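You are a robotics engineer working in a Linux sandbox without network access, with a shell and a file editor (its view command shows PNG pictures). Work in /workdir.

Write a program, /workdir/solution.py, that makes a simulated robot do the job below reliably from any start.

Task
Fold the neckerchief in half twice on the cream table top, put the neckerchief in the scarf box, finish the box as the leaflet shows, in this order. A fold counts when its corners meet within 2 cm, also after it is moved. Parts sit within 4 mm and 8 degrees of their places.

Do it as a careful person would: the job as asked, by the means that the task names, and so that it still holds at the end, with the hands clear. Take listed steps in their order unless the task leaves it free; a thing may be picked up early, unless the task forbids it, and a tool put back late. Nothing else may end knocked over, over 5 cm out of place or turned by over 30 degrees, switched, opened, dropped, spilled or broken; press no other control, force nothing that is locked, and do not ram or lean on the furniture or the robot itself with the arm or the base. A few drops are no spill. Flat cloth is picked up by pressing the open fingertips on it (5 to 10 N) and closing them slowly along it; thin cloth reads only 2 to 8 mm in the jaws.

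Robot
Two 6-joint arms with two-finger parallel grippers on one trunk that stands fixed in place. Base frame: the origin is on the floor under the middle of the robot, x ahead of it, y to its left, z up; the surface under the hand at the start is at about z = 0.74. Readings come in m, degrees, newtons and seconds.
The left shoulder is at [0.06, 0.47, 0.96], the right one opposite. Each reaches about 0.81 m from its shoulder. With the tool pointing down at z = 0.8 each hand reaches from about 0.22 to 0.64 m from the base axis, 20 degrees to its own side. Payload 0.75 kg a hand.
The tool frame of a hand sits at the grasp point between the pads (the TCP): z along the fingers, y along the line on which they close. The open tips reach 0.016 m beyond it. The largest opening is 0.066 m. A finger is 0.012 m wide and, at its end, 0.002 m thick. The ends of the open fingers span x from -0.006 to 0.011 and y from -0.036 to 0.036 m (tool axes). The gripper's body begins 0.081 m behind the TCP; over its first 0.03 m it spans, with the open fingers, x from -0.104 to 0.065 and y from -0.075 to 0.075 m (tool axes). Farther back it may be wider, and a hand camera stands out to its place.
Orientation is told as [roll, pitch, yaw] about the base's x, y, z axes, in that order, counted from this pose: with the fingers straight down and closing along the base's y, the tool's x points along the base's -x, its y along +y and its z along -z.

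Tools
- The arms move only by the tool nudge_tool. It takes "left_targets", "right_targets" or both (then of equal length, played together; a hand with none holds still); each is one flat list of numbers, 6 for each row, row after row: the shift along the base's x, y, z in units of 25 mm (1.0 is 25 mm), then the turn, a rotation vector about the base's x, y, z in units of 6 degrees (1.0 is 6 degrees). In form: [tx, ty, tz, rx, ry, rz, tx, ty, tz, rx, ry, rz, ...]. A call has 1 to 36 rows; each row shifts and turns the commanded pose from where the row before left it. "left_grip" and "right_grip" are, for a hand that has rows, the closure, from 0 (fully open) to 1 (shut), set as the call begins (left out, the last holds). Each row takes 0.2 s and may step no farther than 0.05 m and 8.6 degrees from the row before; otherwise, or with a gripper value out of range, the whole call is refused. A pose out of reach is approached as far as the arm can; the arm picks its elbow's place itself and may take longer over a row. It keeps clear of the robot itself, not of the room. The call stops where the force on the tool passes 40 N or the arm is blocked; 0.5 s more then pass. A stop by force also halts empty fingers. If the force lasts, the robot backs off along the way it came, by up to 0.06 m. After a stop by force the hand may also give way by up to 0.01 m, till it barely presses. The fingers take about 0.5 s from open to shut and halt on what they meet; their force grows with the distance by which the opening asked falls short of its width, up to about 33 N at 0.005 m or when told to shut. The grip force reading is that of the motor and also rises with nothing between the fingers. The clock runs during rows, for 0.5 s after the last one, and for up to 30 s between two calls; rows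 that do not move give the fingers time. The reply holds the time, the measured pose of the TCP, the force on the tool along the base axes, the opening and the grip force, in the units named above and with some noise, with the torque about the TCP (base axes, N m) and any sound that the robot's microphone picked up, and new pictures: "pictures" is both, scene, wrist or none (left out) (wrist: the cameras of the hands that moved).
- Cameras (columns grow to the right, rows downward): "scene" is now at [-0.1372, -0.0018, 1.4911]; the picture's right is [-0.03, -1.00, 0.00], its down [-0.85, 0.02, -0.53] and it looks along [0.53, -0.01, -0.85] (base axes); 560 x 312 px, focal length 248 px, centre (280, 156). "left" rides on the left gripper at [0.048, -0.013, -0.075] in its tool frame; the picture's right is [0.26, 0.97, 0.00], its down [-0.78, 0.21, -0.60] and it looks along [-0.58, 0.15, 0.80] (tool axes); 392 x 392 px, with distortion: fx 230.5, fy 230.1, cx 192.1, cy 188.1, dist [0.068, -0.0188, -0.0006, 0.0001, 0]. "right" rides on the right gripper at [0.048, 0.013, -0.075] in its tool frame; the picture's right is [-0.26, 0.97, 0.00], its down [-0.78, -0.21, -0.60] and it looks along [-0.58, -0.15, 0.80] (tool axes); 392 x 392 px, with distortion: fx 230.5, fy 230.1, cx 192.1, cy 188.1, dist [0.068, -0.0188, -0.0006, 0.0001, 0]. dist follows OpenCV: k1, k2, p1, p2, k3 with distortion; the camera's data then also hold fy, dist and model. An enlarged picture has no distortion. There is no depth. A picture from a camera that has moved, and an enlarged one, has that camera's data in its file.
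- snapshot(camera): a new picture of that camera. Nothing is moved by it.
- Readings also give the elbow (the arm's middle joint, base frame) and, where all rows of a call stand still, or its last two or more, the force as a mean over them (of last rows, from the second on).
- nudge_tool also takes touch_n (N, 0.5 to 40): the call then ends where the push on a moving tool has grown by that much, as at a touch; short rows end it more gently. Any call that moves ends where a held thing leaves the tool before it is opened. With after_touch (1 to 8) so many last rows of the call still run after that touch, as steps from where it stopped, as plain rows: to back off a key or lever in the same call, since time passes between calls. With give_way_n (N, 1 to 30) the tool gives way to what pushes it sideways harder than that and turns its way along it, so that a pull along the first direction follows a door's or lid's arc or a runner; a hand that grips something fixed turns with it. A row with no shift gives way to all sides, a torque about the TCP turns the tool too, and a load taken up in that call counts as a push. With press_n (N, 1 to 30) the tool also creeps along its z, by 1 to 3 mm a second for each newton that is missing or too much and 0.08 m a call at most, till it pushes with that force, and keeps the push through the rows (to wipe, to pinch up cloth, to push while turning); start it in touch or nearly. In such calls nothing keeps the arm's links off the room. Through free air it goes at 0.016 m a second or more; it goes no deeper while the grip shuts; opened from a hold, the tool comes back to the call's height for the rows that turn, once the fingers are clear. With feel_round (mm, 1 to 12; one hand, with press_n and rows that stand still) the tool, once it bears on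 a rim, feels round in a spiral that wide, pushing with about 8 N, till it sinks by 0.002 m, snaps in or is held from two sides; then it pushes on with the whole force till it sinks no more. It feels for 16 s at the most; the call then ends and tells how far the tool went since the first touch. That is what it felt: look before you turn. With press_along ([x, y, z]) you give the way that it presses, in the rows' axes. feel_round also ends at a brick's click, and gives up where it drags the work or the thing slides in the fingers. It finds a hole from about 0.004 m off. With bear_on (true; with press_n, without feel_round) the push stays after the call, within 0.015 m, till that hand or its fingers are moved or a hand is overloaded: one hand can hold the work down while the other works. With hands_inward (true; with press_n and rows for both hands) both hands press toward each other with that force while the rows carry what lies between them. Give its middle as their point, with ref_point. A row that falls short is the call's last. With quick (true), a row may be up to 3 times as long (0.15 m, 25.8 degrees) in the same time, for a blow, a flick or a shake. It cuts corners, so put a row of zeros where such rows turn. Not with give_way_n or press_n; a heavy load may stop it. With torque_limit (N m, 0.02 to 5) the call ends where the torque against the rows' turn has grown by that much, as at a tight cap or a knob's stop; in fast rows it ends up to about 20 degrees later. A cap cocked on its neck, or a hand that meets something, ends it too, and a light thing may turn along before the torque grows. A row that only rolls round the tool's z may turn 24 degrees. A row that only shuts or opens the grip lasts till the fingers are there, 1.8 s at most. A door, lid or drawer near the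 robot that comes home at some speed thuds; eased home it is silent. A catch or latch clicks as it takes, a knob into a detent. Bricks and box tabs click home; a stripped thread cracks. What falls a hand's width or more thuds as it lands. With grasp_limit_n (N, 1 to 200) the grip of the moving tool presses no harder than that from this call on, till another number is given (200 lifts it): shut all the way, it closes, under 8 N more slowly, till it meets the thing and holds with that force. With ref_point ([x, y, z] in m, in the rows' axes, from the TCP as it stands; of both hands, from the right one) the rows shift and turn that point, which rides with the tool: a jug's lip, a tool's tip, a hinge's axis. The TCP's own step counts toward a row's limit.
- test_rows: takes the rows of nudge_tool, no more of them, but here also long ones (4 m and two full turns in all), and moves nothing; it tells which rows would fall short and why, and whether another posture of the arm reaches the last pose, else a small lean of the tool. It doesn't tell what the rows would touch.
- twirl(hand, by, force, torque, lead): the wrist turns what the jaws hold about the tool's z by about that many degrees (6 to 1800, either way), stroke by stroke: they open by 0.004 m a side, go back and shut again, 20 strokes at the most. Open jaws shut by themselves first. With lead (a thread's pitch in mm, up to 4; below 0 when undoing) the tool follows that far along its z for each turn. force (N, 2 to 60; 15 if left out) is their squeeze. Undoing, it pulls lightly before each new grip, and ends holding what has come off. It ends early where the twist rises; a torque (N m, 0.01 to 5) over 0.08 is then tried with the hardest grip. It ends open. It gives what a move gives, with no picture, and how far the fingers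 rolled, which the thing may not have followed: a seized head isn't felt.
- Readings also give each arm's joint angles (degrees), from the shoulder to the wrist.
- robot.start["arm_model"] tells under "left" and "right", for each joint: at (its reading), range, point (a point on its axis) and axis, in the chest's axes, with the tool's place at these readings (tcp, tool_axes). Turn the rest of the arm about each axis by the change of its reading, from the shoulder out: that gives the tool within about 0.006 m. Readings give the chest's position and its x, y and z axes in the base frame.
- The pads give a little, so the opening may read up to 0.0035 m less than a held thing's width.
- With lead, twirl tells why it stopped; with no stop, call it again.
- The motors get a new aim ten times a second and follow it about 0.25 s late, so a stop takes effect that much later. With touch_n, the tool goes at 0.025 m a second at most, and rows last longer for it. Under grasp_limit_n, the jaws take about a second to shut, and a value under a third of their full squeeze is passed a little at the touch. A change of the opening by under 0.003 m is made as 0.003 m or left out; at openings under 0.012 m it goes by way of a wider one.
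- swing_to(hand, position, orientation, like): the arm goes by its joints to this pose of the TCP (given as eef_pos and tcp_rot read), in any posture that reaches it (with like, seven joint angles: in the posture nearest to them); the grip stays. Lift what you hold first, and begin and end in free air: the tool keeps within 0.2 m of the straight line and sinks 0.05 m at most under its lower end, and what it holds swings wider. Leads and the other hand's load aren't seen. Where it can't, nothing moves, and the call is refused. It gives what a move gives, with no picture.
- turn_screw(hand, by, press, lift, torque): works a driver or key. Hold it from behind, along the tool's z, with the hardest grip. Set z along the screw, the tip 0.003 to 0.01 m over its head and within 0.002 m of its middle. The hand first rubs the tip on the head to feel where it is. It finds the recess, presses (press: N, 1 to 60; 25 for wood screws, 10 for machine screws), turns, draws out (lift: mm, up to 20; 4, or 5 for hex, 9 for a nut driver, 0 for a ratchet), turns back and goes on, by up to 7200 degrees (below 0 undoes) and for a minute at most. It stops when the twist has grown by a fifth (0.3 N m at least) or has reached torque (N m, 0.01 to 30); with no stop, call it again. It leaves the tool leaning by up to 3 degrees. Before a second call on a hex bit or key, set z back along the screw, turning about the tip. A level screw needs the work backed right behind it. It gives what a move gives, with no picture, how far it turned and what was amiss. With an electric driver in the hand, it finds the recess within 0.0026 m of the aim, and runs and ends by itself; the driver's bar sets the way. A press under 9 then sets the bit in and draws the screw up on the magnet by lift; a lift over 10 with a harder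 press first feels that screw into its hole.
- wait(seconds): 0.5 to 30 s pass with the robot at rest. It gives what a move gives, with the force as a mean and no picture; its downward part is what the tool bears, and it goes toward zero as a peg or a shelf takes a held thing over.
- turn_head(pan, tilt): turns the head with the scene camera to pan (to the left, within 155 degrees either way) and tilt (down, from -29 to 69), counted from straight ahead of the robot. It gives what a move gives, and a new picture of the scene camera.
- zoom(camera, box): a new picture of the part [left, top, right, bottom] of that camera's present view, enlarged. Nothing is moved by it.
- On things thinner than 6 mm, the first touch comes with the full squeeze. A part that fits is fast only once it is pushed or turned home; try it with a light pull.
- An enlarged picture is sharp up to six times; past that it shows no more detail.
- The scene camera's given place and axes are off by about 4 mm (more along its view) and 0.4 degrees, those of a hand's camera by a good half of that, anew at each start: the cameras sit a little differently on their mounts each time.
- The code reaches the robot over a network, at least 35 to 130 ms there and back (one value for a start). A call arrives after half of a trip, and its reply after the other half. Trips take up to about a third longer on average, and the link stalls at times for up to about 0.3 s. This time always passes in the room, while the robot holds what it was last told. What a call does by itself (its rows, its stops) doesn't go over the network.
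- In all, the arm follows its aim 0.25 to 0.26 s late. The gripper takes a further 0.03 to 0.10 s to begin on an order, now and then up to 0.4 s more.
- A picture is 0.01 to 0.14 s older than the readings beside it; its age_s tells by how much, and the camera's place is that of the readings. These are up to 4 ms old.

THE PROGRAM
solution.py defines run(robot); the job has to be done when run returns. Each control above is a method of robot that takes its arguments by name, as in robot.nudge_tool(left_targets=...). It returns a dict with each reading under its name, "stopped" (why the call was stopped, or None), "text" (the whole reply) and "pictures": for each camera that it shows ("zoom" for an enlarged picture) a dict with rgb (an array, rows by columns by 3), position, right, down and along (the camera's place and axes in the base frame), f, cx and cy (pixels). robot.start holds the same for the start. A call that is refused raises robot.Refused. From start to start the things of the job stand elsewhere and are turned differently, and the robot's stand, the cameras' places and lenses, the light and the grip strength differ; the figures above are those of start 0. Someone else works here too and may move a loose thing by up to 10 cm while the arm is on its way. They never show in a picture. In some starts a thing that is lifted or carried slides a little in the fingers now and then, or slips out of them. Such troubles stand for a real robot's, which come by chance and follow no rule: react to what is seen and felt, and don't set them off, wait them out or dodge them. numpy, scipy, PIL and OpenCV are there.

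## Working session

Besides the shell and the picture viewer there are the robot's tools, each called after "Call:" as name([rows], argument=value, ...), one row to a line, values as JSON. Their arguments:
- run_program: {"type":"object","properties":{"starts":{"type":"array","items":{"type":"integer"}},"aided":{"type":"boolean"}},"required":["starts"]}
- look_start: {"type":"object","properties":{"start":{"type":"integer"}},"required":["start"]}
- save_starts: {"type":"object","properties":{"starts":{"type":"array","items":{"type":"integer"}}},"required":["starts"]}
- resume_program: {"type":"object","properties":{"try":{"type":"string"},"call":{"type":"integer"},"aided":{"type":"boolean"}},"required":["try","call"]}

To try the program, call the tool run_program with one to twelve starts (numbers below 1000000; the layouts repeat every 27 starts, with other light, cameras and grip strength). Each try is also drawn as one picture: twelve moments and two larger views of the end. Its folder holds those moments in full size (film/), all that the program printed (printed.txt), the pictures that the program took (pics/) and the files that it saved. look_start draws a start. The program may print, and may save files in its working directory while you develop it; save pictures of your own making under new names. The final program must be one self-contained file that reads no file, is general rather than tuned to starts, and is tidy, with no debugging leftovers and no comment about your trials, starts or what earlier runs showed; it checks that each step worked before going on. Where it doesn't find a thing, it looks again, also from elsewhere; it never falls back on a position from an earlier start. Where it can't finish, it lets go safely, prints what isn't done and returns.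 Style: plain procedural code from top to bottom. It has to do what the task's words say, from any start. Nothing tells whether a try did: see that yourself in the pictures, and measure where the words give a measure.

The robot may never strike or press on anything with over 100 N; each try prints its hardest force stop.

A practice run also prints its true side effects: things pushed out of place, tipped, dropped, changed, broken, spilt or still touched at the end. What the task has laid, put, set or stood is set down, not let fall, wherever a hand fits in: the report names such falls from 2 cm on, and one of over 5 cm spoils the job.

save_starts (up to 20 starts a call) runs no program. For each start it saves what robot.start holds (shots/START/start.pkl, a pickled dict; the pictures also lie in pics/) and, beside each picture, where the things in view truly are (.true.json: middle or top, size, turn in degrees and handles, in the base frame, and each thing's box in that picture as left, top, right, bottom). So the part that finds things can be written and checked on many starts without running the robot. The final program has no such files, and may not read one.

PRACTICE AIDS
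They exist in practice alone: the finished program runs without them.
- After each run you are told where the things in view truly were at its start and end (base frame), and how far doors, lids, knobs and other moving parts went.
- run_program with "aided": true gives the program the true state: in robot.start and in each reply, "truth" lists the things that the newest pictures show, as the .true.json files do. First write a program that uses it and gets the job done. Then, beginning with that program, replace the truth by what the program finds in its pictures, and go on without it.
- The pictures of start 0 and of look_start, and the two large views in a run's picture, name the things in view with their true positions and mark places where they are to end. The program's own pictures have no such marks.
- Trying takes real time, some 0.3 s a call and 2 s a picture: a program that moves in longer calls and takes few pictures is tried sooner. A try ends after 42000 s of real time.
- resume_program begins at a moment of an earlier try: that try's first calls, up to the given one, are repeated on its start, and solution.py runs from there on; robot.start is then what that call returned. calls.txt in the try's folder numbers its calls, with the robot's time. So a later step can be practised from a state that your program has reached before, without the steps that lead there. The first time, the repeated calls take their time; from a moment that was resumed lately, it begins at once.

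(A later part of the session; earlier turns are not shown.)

View /workdir/tmp/a.png

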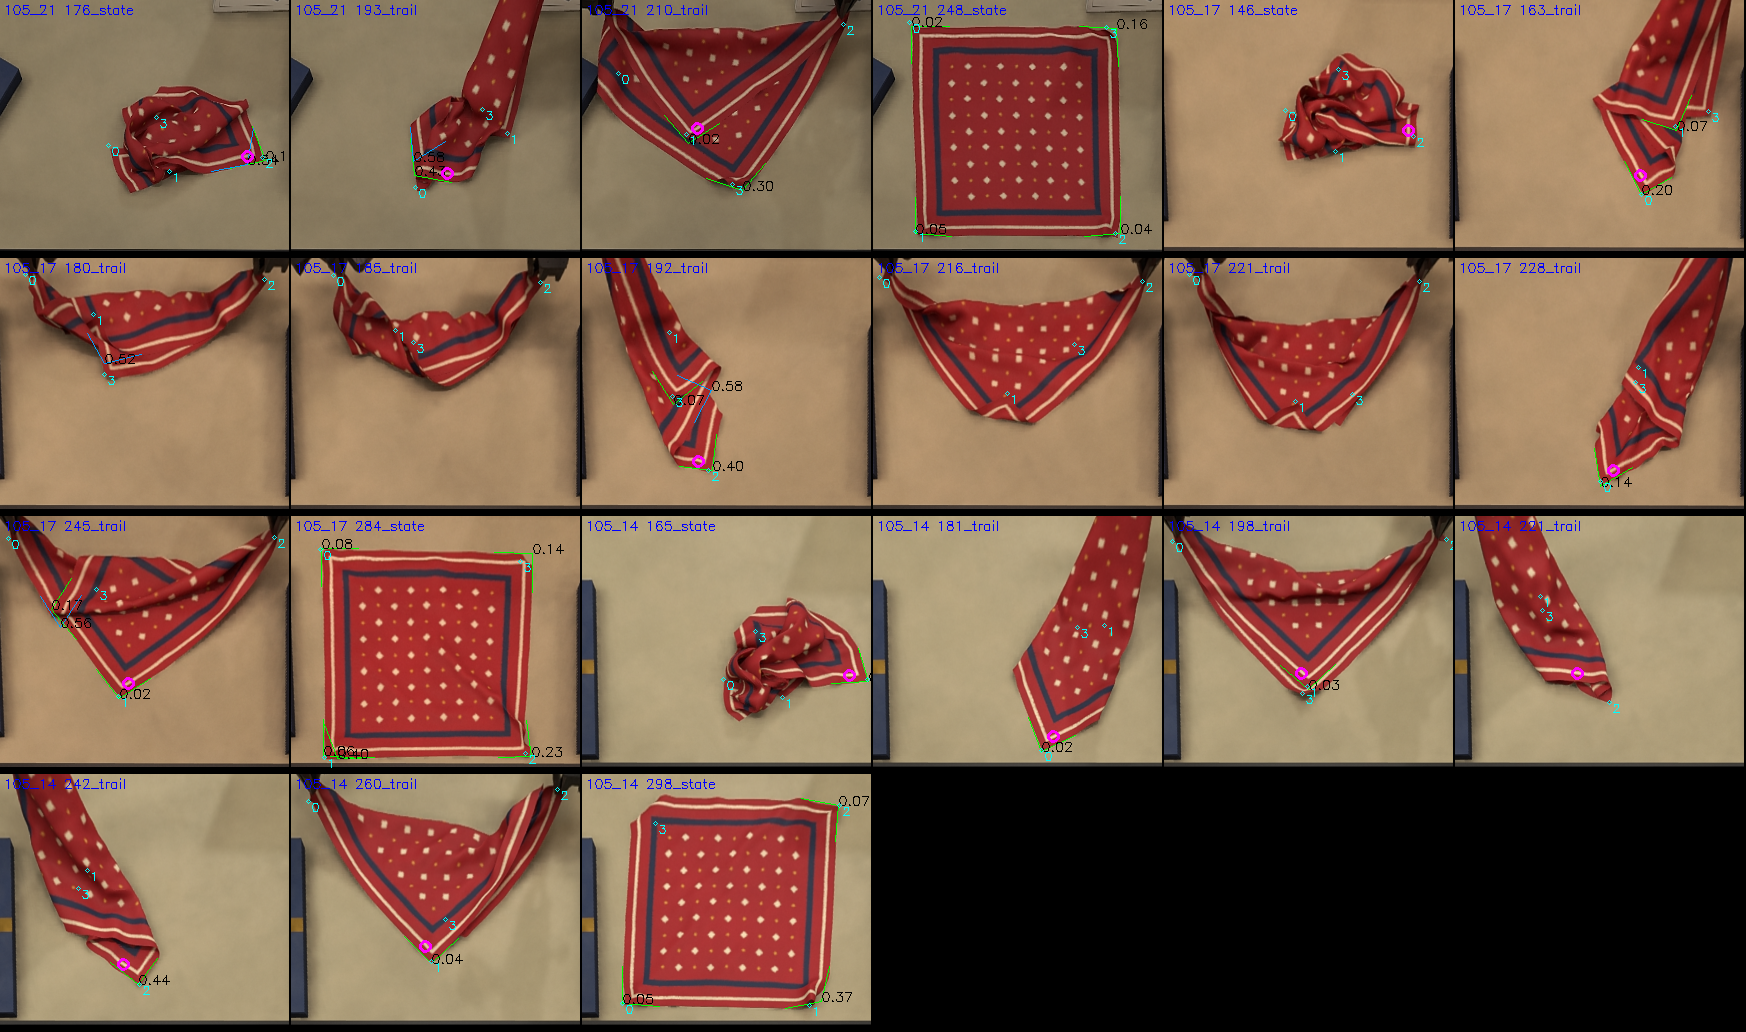

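```bash
cd /workdir && wc -l dev/*.py && ls tmp | head -100
```

```text
    14 dev/arm.py
    38 dev/base0.py
    12 dev/build.py
     8 dev/ed.py
    16 dev/m_all.py
    15 dev/m_cal.py
    12 dev/m_g.py
    16 dev/m_look.py
    14 dev/m_t.py
    12 dev/m_u.py
    24 dev/m_x.py
     9 dev/m_y.py
    37 dev/mock.py
    66 dev/off.py
   445 dev/p1_core.py
   217 dev/p2_calib.py
   171 dev/p3_see.py
   457 dev/p4_gifts.py
   171 dev/p5_lid.py
   205 dev/p6_print.py
   319 dev/p7_cloth.py
   312 dev/p7b_fold.py
   174 dev/p7c_job.py
    82 dev/p8_dev.py
    67 dev/vis.py
    13 dev/x_util.py
  2926 total
a.png
b.png
bord.py
c.png
c1.py
c2.py
c3.py
chk.py
corn.py
cz.py
dr.py
e.py
e1.py
e2.py
e3.py
fl.py
gifts.py
gl.py
gv.py
hv.py
inbox.py
k1.py
k2.py
k3.py
k4.py
k5.py
k6.py
l1.py
l2.py
l3.py
last.sh
lay.py
m0.png
m12.png
m24.png
m_arch.py
m_carry.py
m_takes.py
many.py
mg.py
mock
mock.out
mont.py
multi.py
p3_v101.py
p4_v101.py
p7_094.py
p7b_094.py
p7b_old.py
p7b_scoop.py
p7b_v099.py
p7c_v099.py
pairs.py
pk.py
pk2.py
r1.py
rt.py
seat.py
show.py
states.py
sum.py
t1.py
t2.py
t3.py
t4.py
t5.py
t6.py
t7.py
t8.py
t9.py
tips.py
tr.py
us.py
v.py
v103
v104
v2.py
x_util_old.py
xv.py
```

```bash
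cd /workdir && cat dev/p7_cloth.py
```

```text
# ---------------------------------------------------------------- holding the cloth

CLOTH_SQUEEZE = 7
PINCH_SPAN = 0.045
CORNER_HOLD = np.array([0.031, 0.015])      # along the edge on which the jaws close, and in from it


def holds_cloth(*hands):
    return all(opening(hand) > 0.0012 for hand in hands)


def pinch_choice(hand, xy, way, wish=None):
    """(cost, yaw, lean) of the easiest pinch at xy that closes along `way`; the cost is infinite if there is none."""
    best = (np.inf, 0.0, 0.0)
    out, blocks = outward(hand, xy), np.vstack([[PLATE], carton_blocks("box"), carton_blocks("lid")])
    for yaw in (out + wrap(bearing(way) + side - out) for side in (90, -90)):
        ahead = 1 if abs(yaw - out) < 90 else -1
        for lean in np.array([0, 6, 12, -8, 18, 24, -16, 30, 36]) * ahead:
            T = tool_pose(above(xy, 0.0), yaw, lean)
            if clearance(gripper_points(T, PINCH_SPAN), blocks) > 0.008 and reaches(hand, T, shifted(T, UP * 0.08)):
                best = min(best, (abs(lean) / 15 + abs(yaw - (out if wish is None else wish)) / 90, yaw, lean))
                break
    return best


def hover(spots, aside=0.0):
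    """Brings the open hands over their spots (xy, yaw, lean), each from its own side, and has their cameras look."""
    goals = {hand: tool_pose(above(xy, 0.075), yaw, lean) for hand, (xy, yaw, lean) in spots.items()}
    if aside:
        swing({hand: shifted(T, [0, aside * SIDE[hand], 0.03]) for hand, T in goals.items()})
    swing(goals, grips={hand: JAWS for hand in spots}, rest=2, pictures="wrist")


def close_look(hand, plan, xy, radius=0.09):
    """Where the hand's picture shows the bit of cloth that the plan has at xy; None if it is no longer there."""
    view = hand_view(hand)
    close = cloth_plan(view, xy - 0.12, xy + 0.12)
    points = xy + patch((-radius, radius), (-radius, radius))
    points = points[np.linalg.norm(points - xy, axis=1) < radius]
    shift = np.zeros(2)
    for blur in (0.005, 0.002):
        due = plan_at(plan, points, blur)[0]

        def misses(shift):
            ink, seen = plan_at(close, points + shift, blur)
            return (ink - seen * due) / max(np.linalg.norm(seen * due), 1e-3)
        shift = least_squares(lambda shift: np.r_[misses(shift), 10 * shift], shift, x_scale=1e-3, max_nfev=12).x
    note("close look", hand, shift * 1000, "%.2f" % (misses(shift) ** 2).sum())
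    dump("close_" + hand, (view, plan["view"], xy))
    return xy + shift if (misses(shift) ** 2).sum() < 0.6 and np.linalg.norm(shift) < 0.012 else None


def come_down(goals, span):
    """Lowers the hands to their goals in steps that never go back up, so that the joints' friction keeps its way."""
    for attempt in range(3):
        glide({hand: [shifted(T, UP * 0.04)] for hand, T in goals.items()}, step=0.02, grips=span if isinstance(span, dict) else dict.fromkeys(goals, span))
        for room in (0.029, 0.021, 0.015, 0.01, 0.006, 0.003):
            glide({hand: [shifted(T, UP * min(room, pose(hand)[2, 3] - T[2, 3] - 0.0015))] for hand, T in goals.items()}, step=0.015)
        note("down", [(pose(hand) - T)[:3, 3] * 1000 for hand, T in goals.items()])
        if all(abs((pose(hand) - T)[:2, 3] @ T[:2, 1]) < 0.002 for hand, T in goals.items()):
            break


def press_on(spots, high=0.0, span=PINCH_SPAN, force=7):
    """Presses the open fingertips evenly on the cloth at each spot (xy, yaw, lean)."""
    come_down({hand: tool_pose(above(xy, 0.002 + high), yaw, lean) for hand, (xy, yaw, lean) in spots.items()}, span)
    still(spots, 8, press_n=force, press_along=[0, 0, -1])
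    level = {hand: np.r_[0, 0, 0, np.cross(UP, pose(hand)[:3, 1]) * pose(hand)[2, 1]] for hand in spots}
    nudge({hand: [row] + [np.zeros(6)] * 3 for hand, row in level.items()}, press_n=force, press_along=[0, 0, -1])
    note("pressed", [(tips(hand) - above(spots[hand][0], 0)) * 1000 for hand in spots])
    peek("pressed", spots)


def gather(hands, force=7):
    """Shuts the pressing fingers slowly."""
    still(hands, 10, {hand: 0 for hand in hands}, press_n=force, press_along=[0, 0, -1], grasp_limit_n=CLOTH_SQUEEZE)
    stuck = [hand for hand in hands if opening(hand) > 0.0055]
    if stuck:
        note("stuck", [opening(hand) for hand in hands])
        still(stuck, 5, dict.fromkeys(stuck, 0), press_n=force, grasp_limit_n=CLOTH_SQUEEZE + 2)
    note("pinched", [(hand, opening(hand)) for hand in hands])
    peek("pinched", hands)


def pinch(spots, high=0.0, span=PINCH_SPAN, force=7):
    """Pinches the cloth at each spot (xy, yaw, lean) and lifts a little; tells whether the hands have it."""
    press_on(spots, high, span, force)
    gather(list(spots), force)
    lift(spots, 0.04)
    note("lifted", [opening(hand) for hand in spots])
    return holds_cloth(*spots) and all(opening(hand) < 0.007 for hand in spots)


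def leaning_poses(hand, points):
    """Tool poses for (x, y, height, yaw) of the fingertips, leaning outward as far as the reach asks for."""
    leans = [0]
    for *xy, height, yaw in points:
        out = outward(hand, xy)             # the motors' aim lies above and beyond the sagging hand
        poses = ((lean, tool_pose(above(xy, height), yaw, lean, out)) for lean in range(max(leans[-1] - 8, 0), 110, 4))
        leans.append(next((lean for lean, T in poses if reaches(hand, T, shifted(T, np.r_[0.012 * heading(out), 0.025]), margin=5)), None))
        if leans[-1] is None:
            raise Trouble(f"the {hand} arm cannot carry the cloth to {np.round([*xy, height], 2)}")
    leans, steps = np.array(leans[1:]), np.arange(len(points))
    leans = (leans - 6 * abs(steps[:, None] - steps)).max(1)
    leans = np.convolve(np.pad(leans, 1, "edge"), [0.25, 0.5, 0.25], "valid")
    return [tool_pose(above(xy, height), yaw, lean, outward(hand, xy)) for (*xy, height, yaw), lean in zip(points, leans)]


def haul(paths, brisk=False, **options):
    """Takes the fingertips through (x, y, height, yaw); tells whether the cloth is still in them."""
    points = {hand: [np.r_[tips(hand) - UP * W["table"], yaw_of(hand)]] for hand in paths}
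    for goals in zip(*paths.values()):
        count = int(max(max(dist(points[hand][-1][:3], goal[:3]) / 0.03, abs(points[hand][-1][3] - goal[3]) / 6)
                        for hand, goal in zip(paths, goals))) + 1
        for hand, goal in zip(paths, goals):
            points[hand] += list(np.linspace(points[hand][-1], goal, count + 1)[1:])
    for hand, way in points.items():        # the wrist does not roll all the way round
        for point in way[1:]:
            point[3] = np.clip(point[3], outward(hand, point) - 160, outward(hand, point) + 160)
    poses = {hand: leaning_poses(hand, way[1:]) for hand, way in points.items()}
    if brisk:
        glide({hand: way[::-3][::-1] for hand, way in poses.items()}, 0.125, quick=True, **options)
    else:
        glide(poses, 0.046, **options)
    note("haul", [((tips(hand) - above(way[-1], way[-1][2])) * 1000).round() for hand, way in points.items()], [opening(hand) for hand in paths])
    return holds_cloth(*paths) and all(dist(tips(hand), above(way[-1], way[-1][2])) < 0.05 for hand, way in points.items())


def haul_both(path, half, yaws, **options):
    """Takes both hands, `half` to either side of the cloth's middle line, through (x, height)."""
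    return haul({hand: [(x, cloth_middle() + SIDE[hand] * half, height, yaws[hand]) for x, height in path] for hand in HANDS},
                **options)


def let_go(*hands):
    """Opens the hands and draws them back from the cloth."""
    still(hands, 3, dict.fromkeys(hands, 0.035))
    glide({hand: [shifted(pose(hand), -0.07 * pose(hand)[:3, 2])] for hand in hands}, step=0.015)


def put_down():
    """Lays what the hands still hold of the cloth on the middle of the table, and parks them."""
    holding = [hand for hand in HANDS if holds_cloth(hand) and opening(hand) < 0.015 and tips(hand)[2] > W["table"] + 0.05]
    for hand in HANDS:
        if hand not in holding and tips(hand)[2] < W["table"] + 0.06:
            still([hand], 3, {hand: max(opening(hand), 0.035)})
    park(*(hand for hand in HANDS if hand not in holding))
    if holding:
        half = min(dist(tips("left"), tips("right")) / 2, 0.15) if len(holding) == 2 else 0.05
        try:
            haul({hand: [(x, cloth_middle() + SIDE[hand] * half, height, np.clip(yaw_of(hand), -135, 135))
                         for x, height in ((0.36, np.clip(tips(hand)[2] - W["table"], 0.15, 0.3)), (0.46, 0.04))] for hand in holding})
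        finally:
            let_go(*holding)
            park(*holding)


# ---------------------------------------------------------------- spreading the cloth

def hold_on(hand, sheet, u, doubt):
    """A hold on the sheet's first edge, at the length u along it."""
    xy, corner = on_sheet(sheet, (u, CORNER_HOLD[1])), bool(u < CLOTH / 2)
    inward = bearing(unit(sheet[2]) + corner * unit(sheet[1]))
    cost, yaw, lean = pinch_choice(hand, xy, sheet[1], inward + SIDE[hand] * 40)
    return {"hand": hand, "spot": (xy, yaw, lean), "corner": corner, "cost": cost + doubt,
            "twist": SIDE[hand] * 40 + wrap(yaw - inward - SIDE[hand] * 40)}


def corner_holds(hand, plan, sheets):
    """Holds at flat corners, closing along each sheet's first edge."""
    near = patch((0.006, 0.065), (0.006, 0.03))
    return [hold_on(hand, sheet, CORNER_HOLD[0], 4 * (print_misses(plan, sheet, near, 0.002) ** 2).sum()) for sheet in sheets]


def single_holds(hands, plan, worth, borders=True):
    """Holds on a single layer, the best first. worth(xy) tells how well a place suits; below zero it does not."""
    corners = [way for sheet, _ in find_corners(plan, 0.42) if worth(sheet[0]) > 0 for way in (sheet, flipped(sheet))]
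    edges = [(sheet, 3 + 8 * miss - worth(xy)) for sheet, miss in (find_borders(plan) if borders else [])
             for xy in [on_sheet(sheet, (CLOTH / 2, 0))] if worth(xy) > 0]
    holds = [hold for hand in hands for hold in corner_holds(hand, plan, corners)]
    holds += [hold_on(hand, sheet, CLOTH / 2, doubt) for hand in hands for sheet, doubt in sorted(edges, key=lambda edge: edge[1])[:12]]
    return sorted((hold for hold in holds if hold["cost"] < np.inf), key=lambda hold: hold["cost"])


def take_hold(plan, hold, thickest=0.003):
    """Pinches the cloth at a hold; lets go again if more than one layer has come along."""
    hand, (xy, yaw, lean) = hold["hand"], hold["spot"]
    dump("tip", (plan["view"], [], hold["spot"]))
    note("HOLD", hand, "corner" * hold["corner"], xy, "%.0f %.0f cost %.1f twist %.0f" % (yaw, lean, hold["cost"], hold["twist"]))
    hover({hand: hold["spot"]})
    xy = close_look(hand, plan, xy, 0.04)
    if xy is not None and pinch({hand: (xy, yaw, lean)}, 0.002) and opening(hand) < thickest:
        return True
    if xy is not None:
        lift([hand], -0.025)
        let_go(hand)
    park(hand)
    return False


def table_end():
    """An x at which cloth hangs down in front of the table. Drawn up over the edge from there, it cannot tuck under."""
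    return 0.175 + ahead()


def trail_tip(hold, turned):
    """Lets the cloth hang from one hold and draws it onto the table, so that its farthest corner trails. Gives the way to that."""
    hand, side = hold["hand"], SIDE[hold["hand"]]
    start, end = np.array([table_end(), -side * 0.07]), np.array([0.59 + ahead(), side * 0.19])
    yaw = hold["twist"] - side * (148 - turned)
    path = [(*tips(hand)[:2], 0.3, yaw_of(hand)), (0.3, -side * 0.02, 0.55, yaw), (*start, 0.55, yaw)]
    if haul({hand: path}, rest=5) and haul({hand: [(*start, 0.4, yaw), (*(start + end) / 2, 0.37, yaw), (*end, 0.27, yaw)]}, rest=1):
        return unit(start - end)
    return None


def trail_corner(holds, half):
    """Lets the cloth hang from two holds and draws it onto the table. Gives a hold on a corner that trails there and is
    a neighbour of one that is held, with the plan; or None."""
    yaws = {hand: hold["twist"] - SIDE[hand] * 90 for hand, hold in holds.items()}
    near = table_end()
    if not haul_both([(0.42, 0.3), (0.3, 0.44), (near, 0.44)], half, yaws, rest=5):
        return None, None
    oc("hang0")
    if not haul_both([(near, 0.22), (near + 0.2, 0.19), (near + 0.42, 0.07)], half, yaws, rest=1):
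        return None, None
    plan = see_cloth()
    dump("trail", plan["view"])
    meet("TRAILED")
    sheets, found = [way for sheet, _ in find_corners(plan, 0.42) for way in (sheet, flipped(sheet))], []
    for keeper in (hand for hand in HANDS if holds[hand]["corner"]):
        for sheet in sheets:
            way = tips(keeper)[:2] - sheet[0]
            if 0.25 < np.linalg.norm(way) < 0.4 and unit(way) @ unit(sheet[1]) > 0.9:
                along, across = corner_holds(OTHER[keeper], plan, [sheet, flipped(sheet)])
                found += [along, {**across, "cost": across["cost"] + 2}]
    return min((hold for hold in found if hold["cost"] < np.inf), key=lambda hold: hold["cost"], default=None), plan


def hang_by_two_corners(plan, attempt):
    """From any heap: gets a corner into each hand, two that are neighbours. Gives the holds, or None.

    Hung from a point of its edge, the cloth ends in a corner; hung from that point and that corner, in a neighbour of it.
    """
    middle = np.median(W["cloth"], axis=0)
    choices = single_holds(HANDS, plan, lambda xy: 10 * dist(xy, middle))
    choices = [hold for k, hold in enumerate(choices) if all(dist(hold["spot"][0], other["spot"][0]) > 0.025 for other in choices[:k])]
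    if not choices:
        return fetch_cloth(attempt)
    first = choices[attempt % min(len(choices), 3)]
    if not take_hold(plan, first, 0.003 + 0.001 * attempt):
        return None
    for turned in (0, 50, -40, 90, 0):
        hand, other = first["hand"], OTHER[first["hand"]]
        way = trail_tip(first, turned)
        if way is None:
            return None
        plan = see_cloth()
        dump("trail", plan["view"])
        meet("TRAILED")
        last = ((plan["low"] + cloth_outline(plan)[0] * plan["cell"]) @ way).max()
        choices = single_holds([other], plan, lambda xy: 20 * (xy @ way - last + 0.1), first["corner"] or turned == 90)
        if not choices or not take_hold(plan, choices[0]):
            continue
        mark("PC")
        holds = {hand: first, other: choices[0]}
        half = dist(tips("left"), tips("right")) / 2
        hold, plan = trail_corner(holds, half)
        if hold is None and holds_cloth(*HANDS):
            hold, plan = trail_corner(holds, half - 0.03)
        if not holds_cloth(*HANDS):
            return None
        free = (hand if holds[other]["corner"] else other) if hold is None else hold["hand"]
        first = holds[OTHER[free]]
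        let_go(free)
        if hold is not None and take_hold(plan, hold):
            return {free: hold, OTHER[free]: first}
        park(free)
    return None


def pull_taut(most):
    """Takes the hands apart up to this distance, but gives way as soon as the cloth holds them back. Gives half the distance."""
    def apart(step):
        nudge({hand: [[0, SIDE[hand] * step / 2, 0, 0, 0, 0], np.zeros(6)] for hand in HANDS})
        return tips("left")[1] - tips("right")[1]
    widths = [apart(0.012)]
    while widths[-1] < most - 0.008 and len(widths) < 12:
        widths.append(apart(0.012))
        if widths[-1] - widths[-2] < 0.006:
            widths.append(apart(-0.026))
            break
    note("taut", np.array(widths) * 1000)
    return widths[-1] / 2


LAY_TOWARD = [(0.15, 0.325), (0.28, 0.3), (0.46, 0.25), (0.62, 0.2), (0.76, 0.15), (0.87, 0.1), (0.95, 0.05), (1.0, 0.018)]
LAY_AWAY = [(0.0, 0.29), (0.28, 0.27), (0.6, 0.2), (0.84, 0.11), (0.96, 0.05), (1.0, 0.028)]        # share of the way and height


def lay_flat(length, yaws, toward):
    """Lets the cloth hang taut from two holds on one edge, `length` apart at the most, and lays it out.

    The cloth has to trail on the side on which it leaves the fingers, toward the robot or away, or the held hem ends rolled over.
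    """
    x = np.clip((tips("left")[0] + tips("right")[0]) / 2, 0.36, 0.48)
    if not haul_both([(x, 0.15), (x, 0.39)], length / 2 - 0.045, yaws):
        return
    half = pull_taut(length)
    reach = shoulder("left")[0] + np.sqrt(0.7 ** 2 - (shoulder("left")[1] + abs(cloth_middle()) - half) ** 2)
    start, end = (min(reach, 0.655 + ahead()), 0.262 + ahead()) if toward else (table_end(), min(reach, 0.635 + ahead()))
    if haul_both([(start, 0.39), (start, 0.365)] if toward else [(0.3, 0.47), (start, 0.47)], half, yaws, rest=6):
        oc("hang1")
        mark("hang1")
        path = [(start + share * (end - start), height) for share, height in (LAY_TOWARD if toward else LAY_AWAY)]
        if haul_both(path, half, yaws, brisk=toward, rest=2):
            let_go(*HANDS)
```

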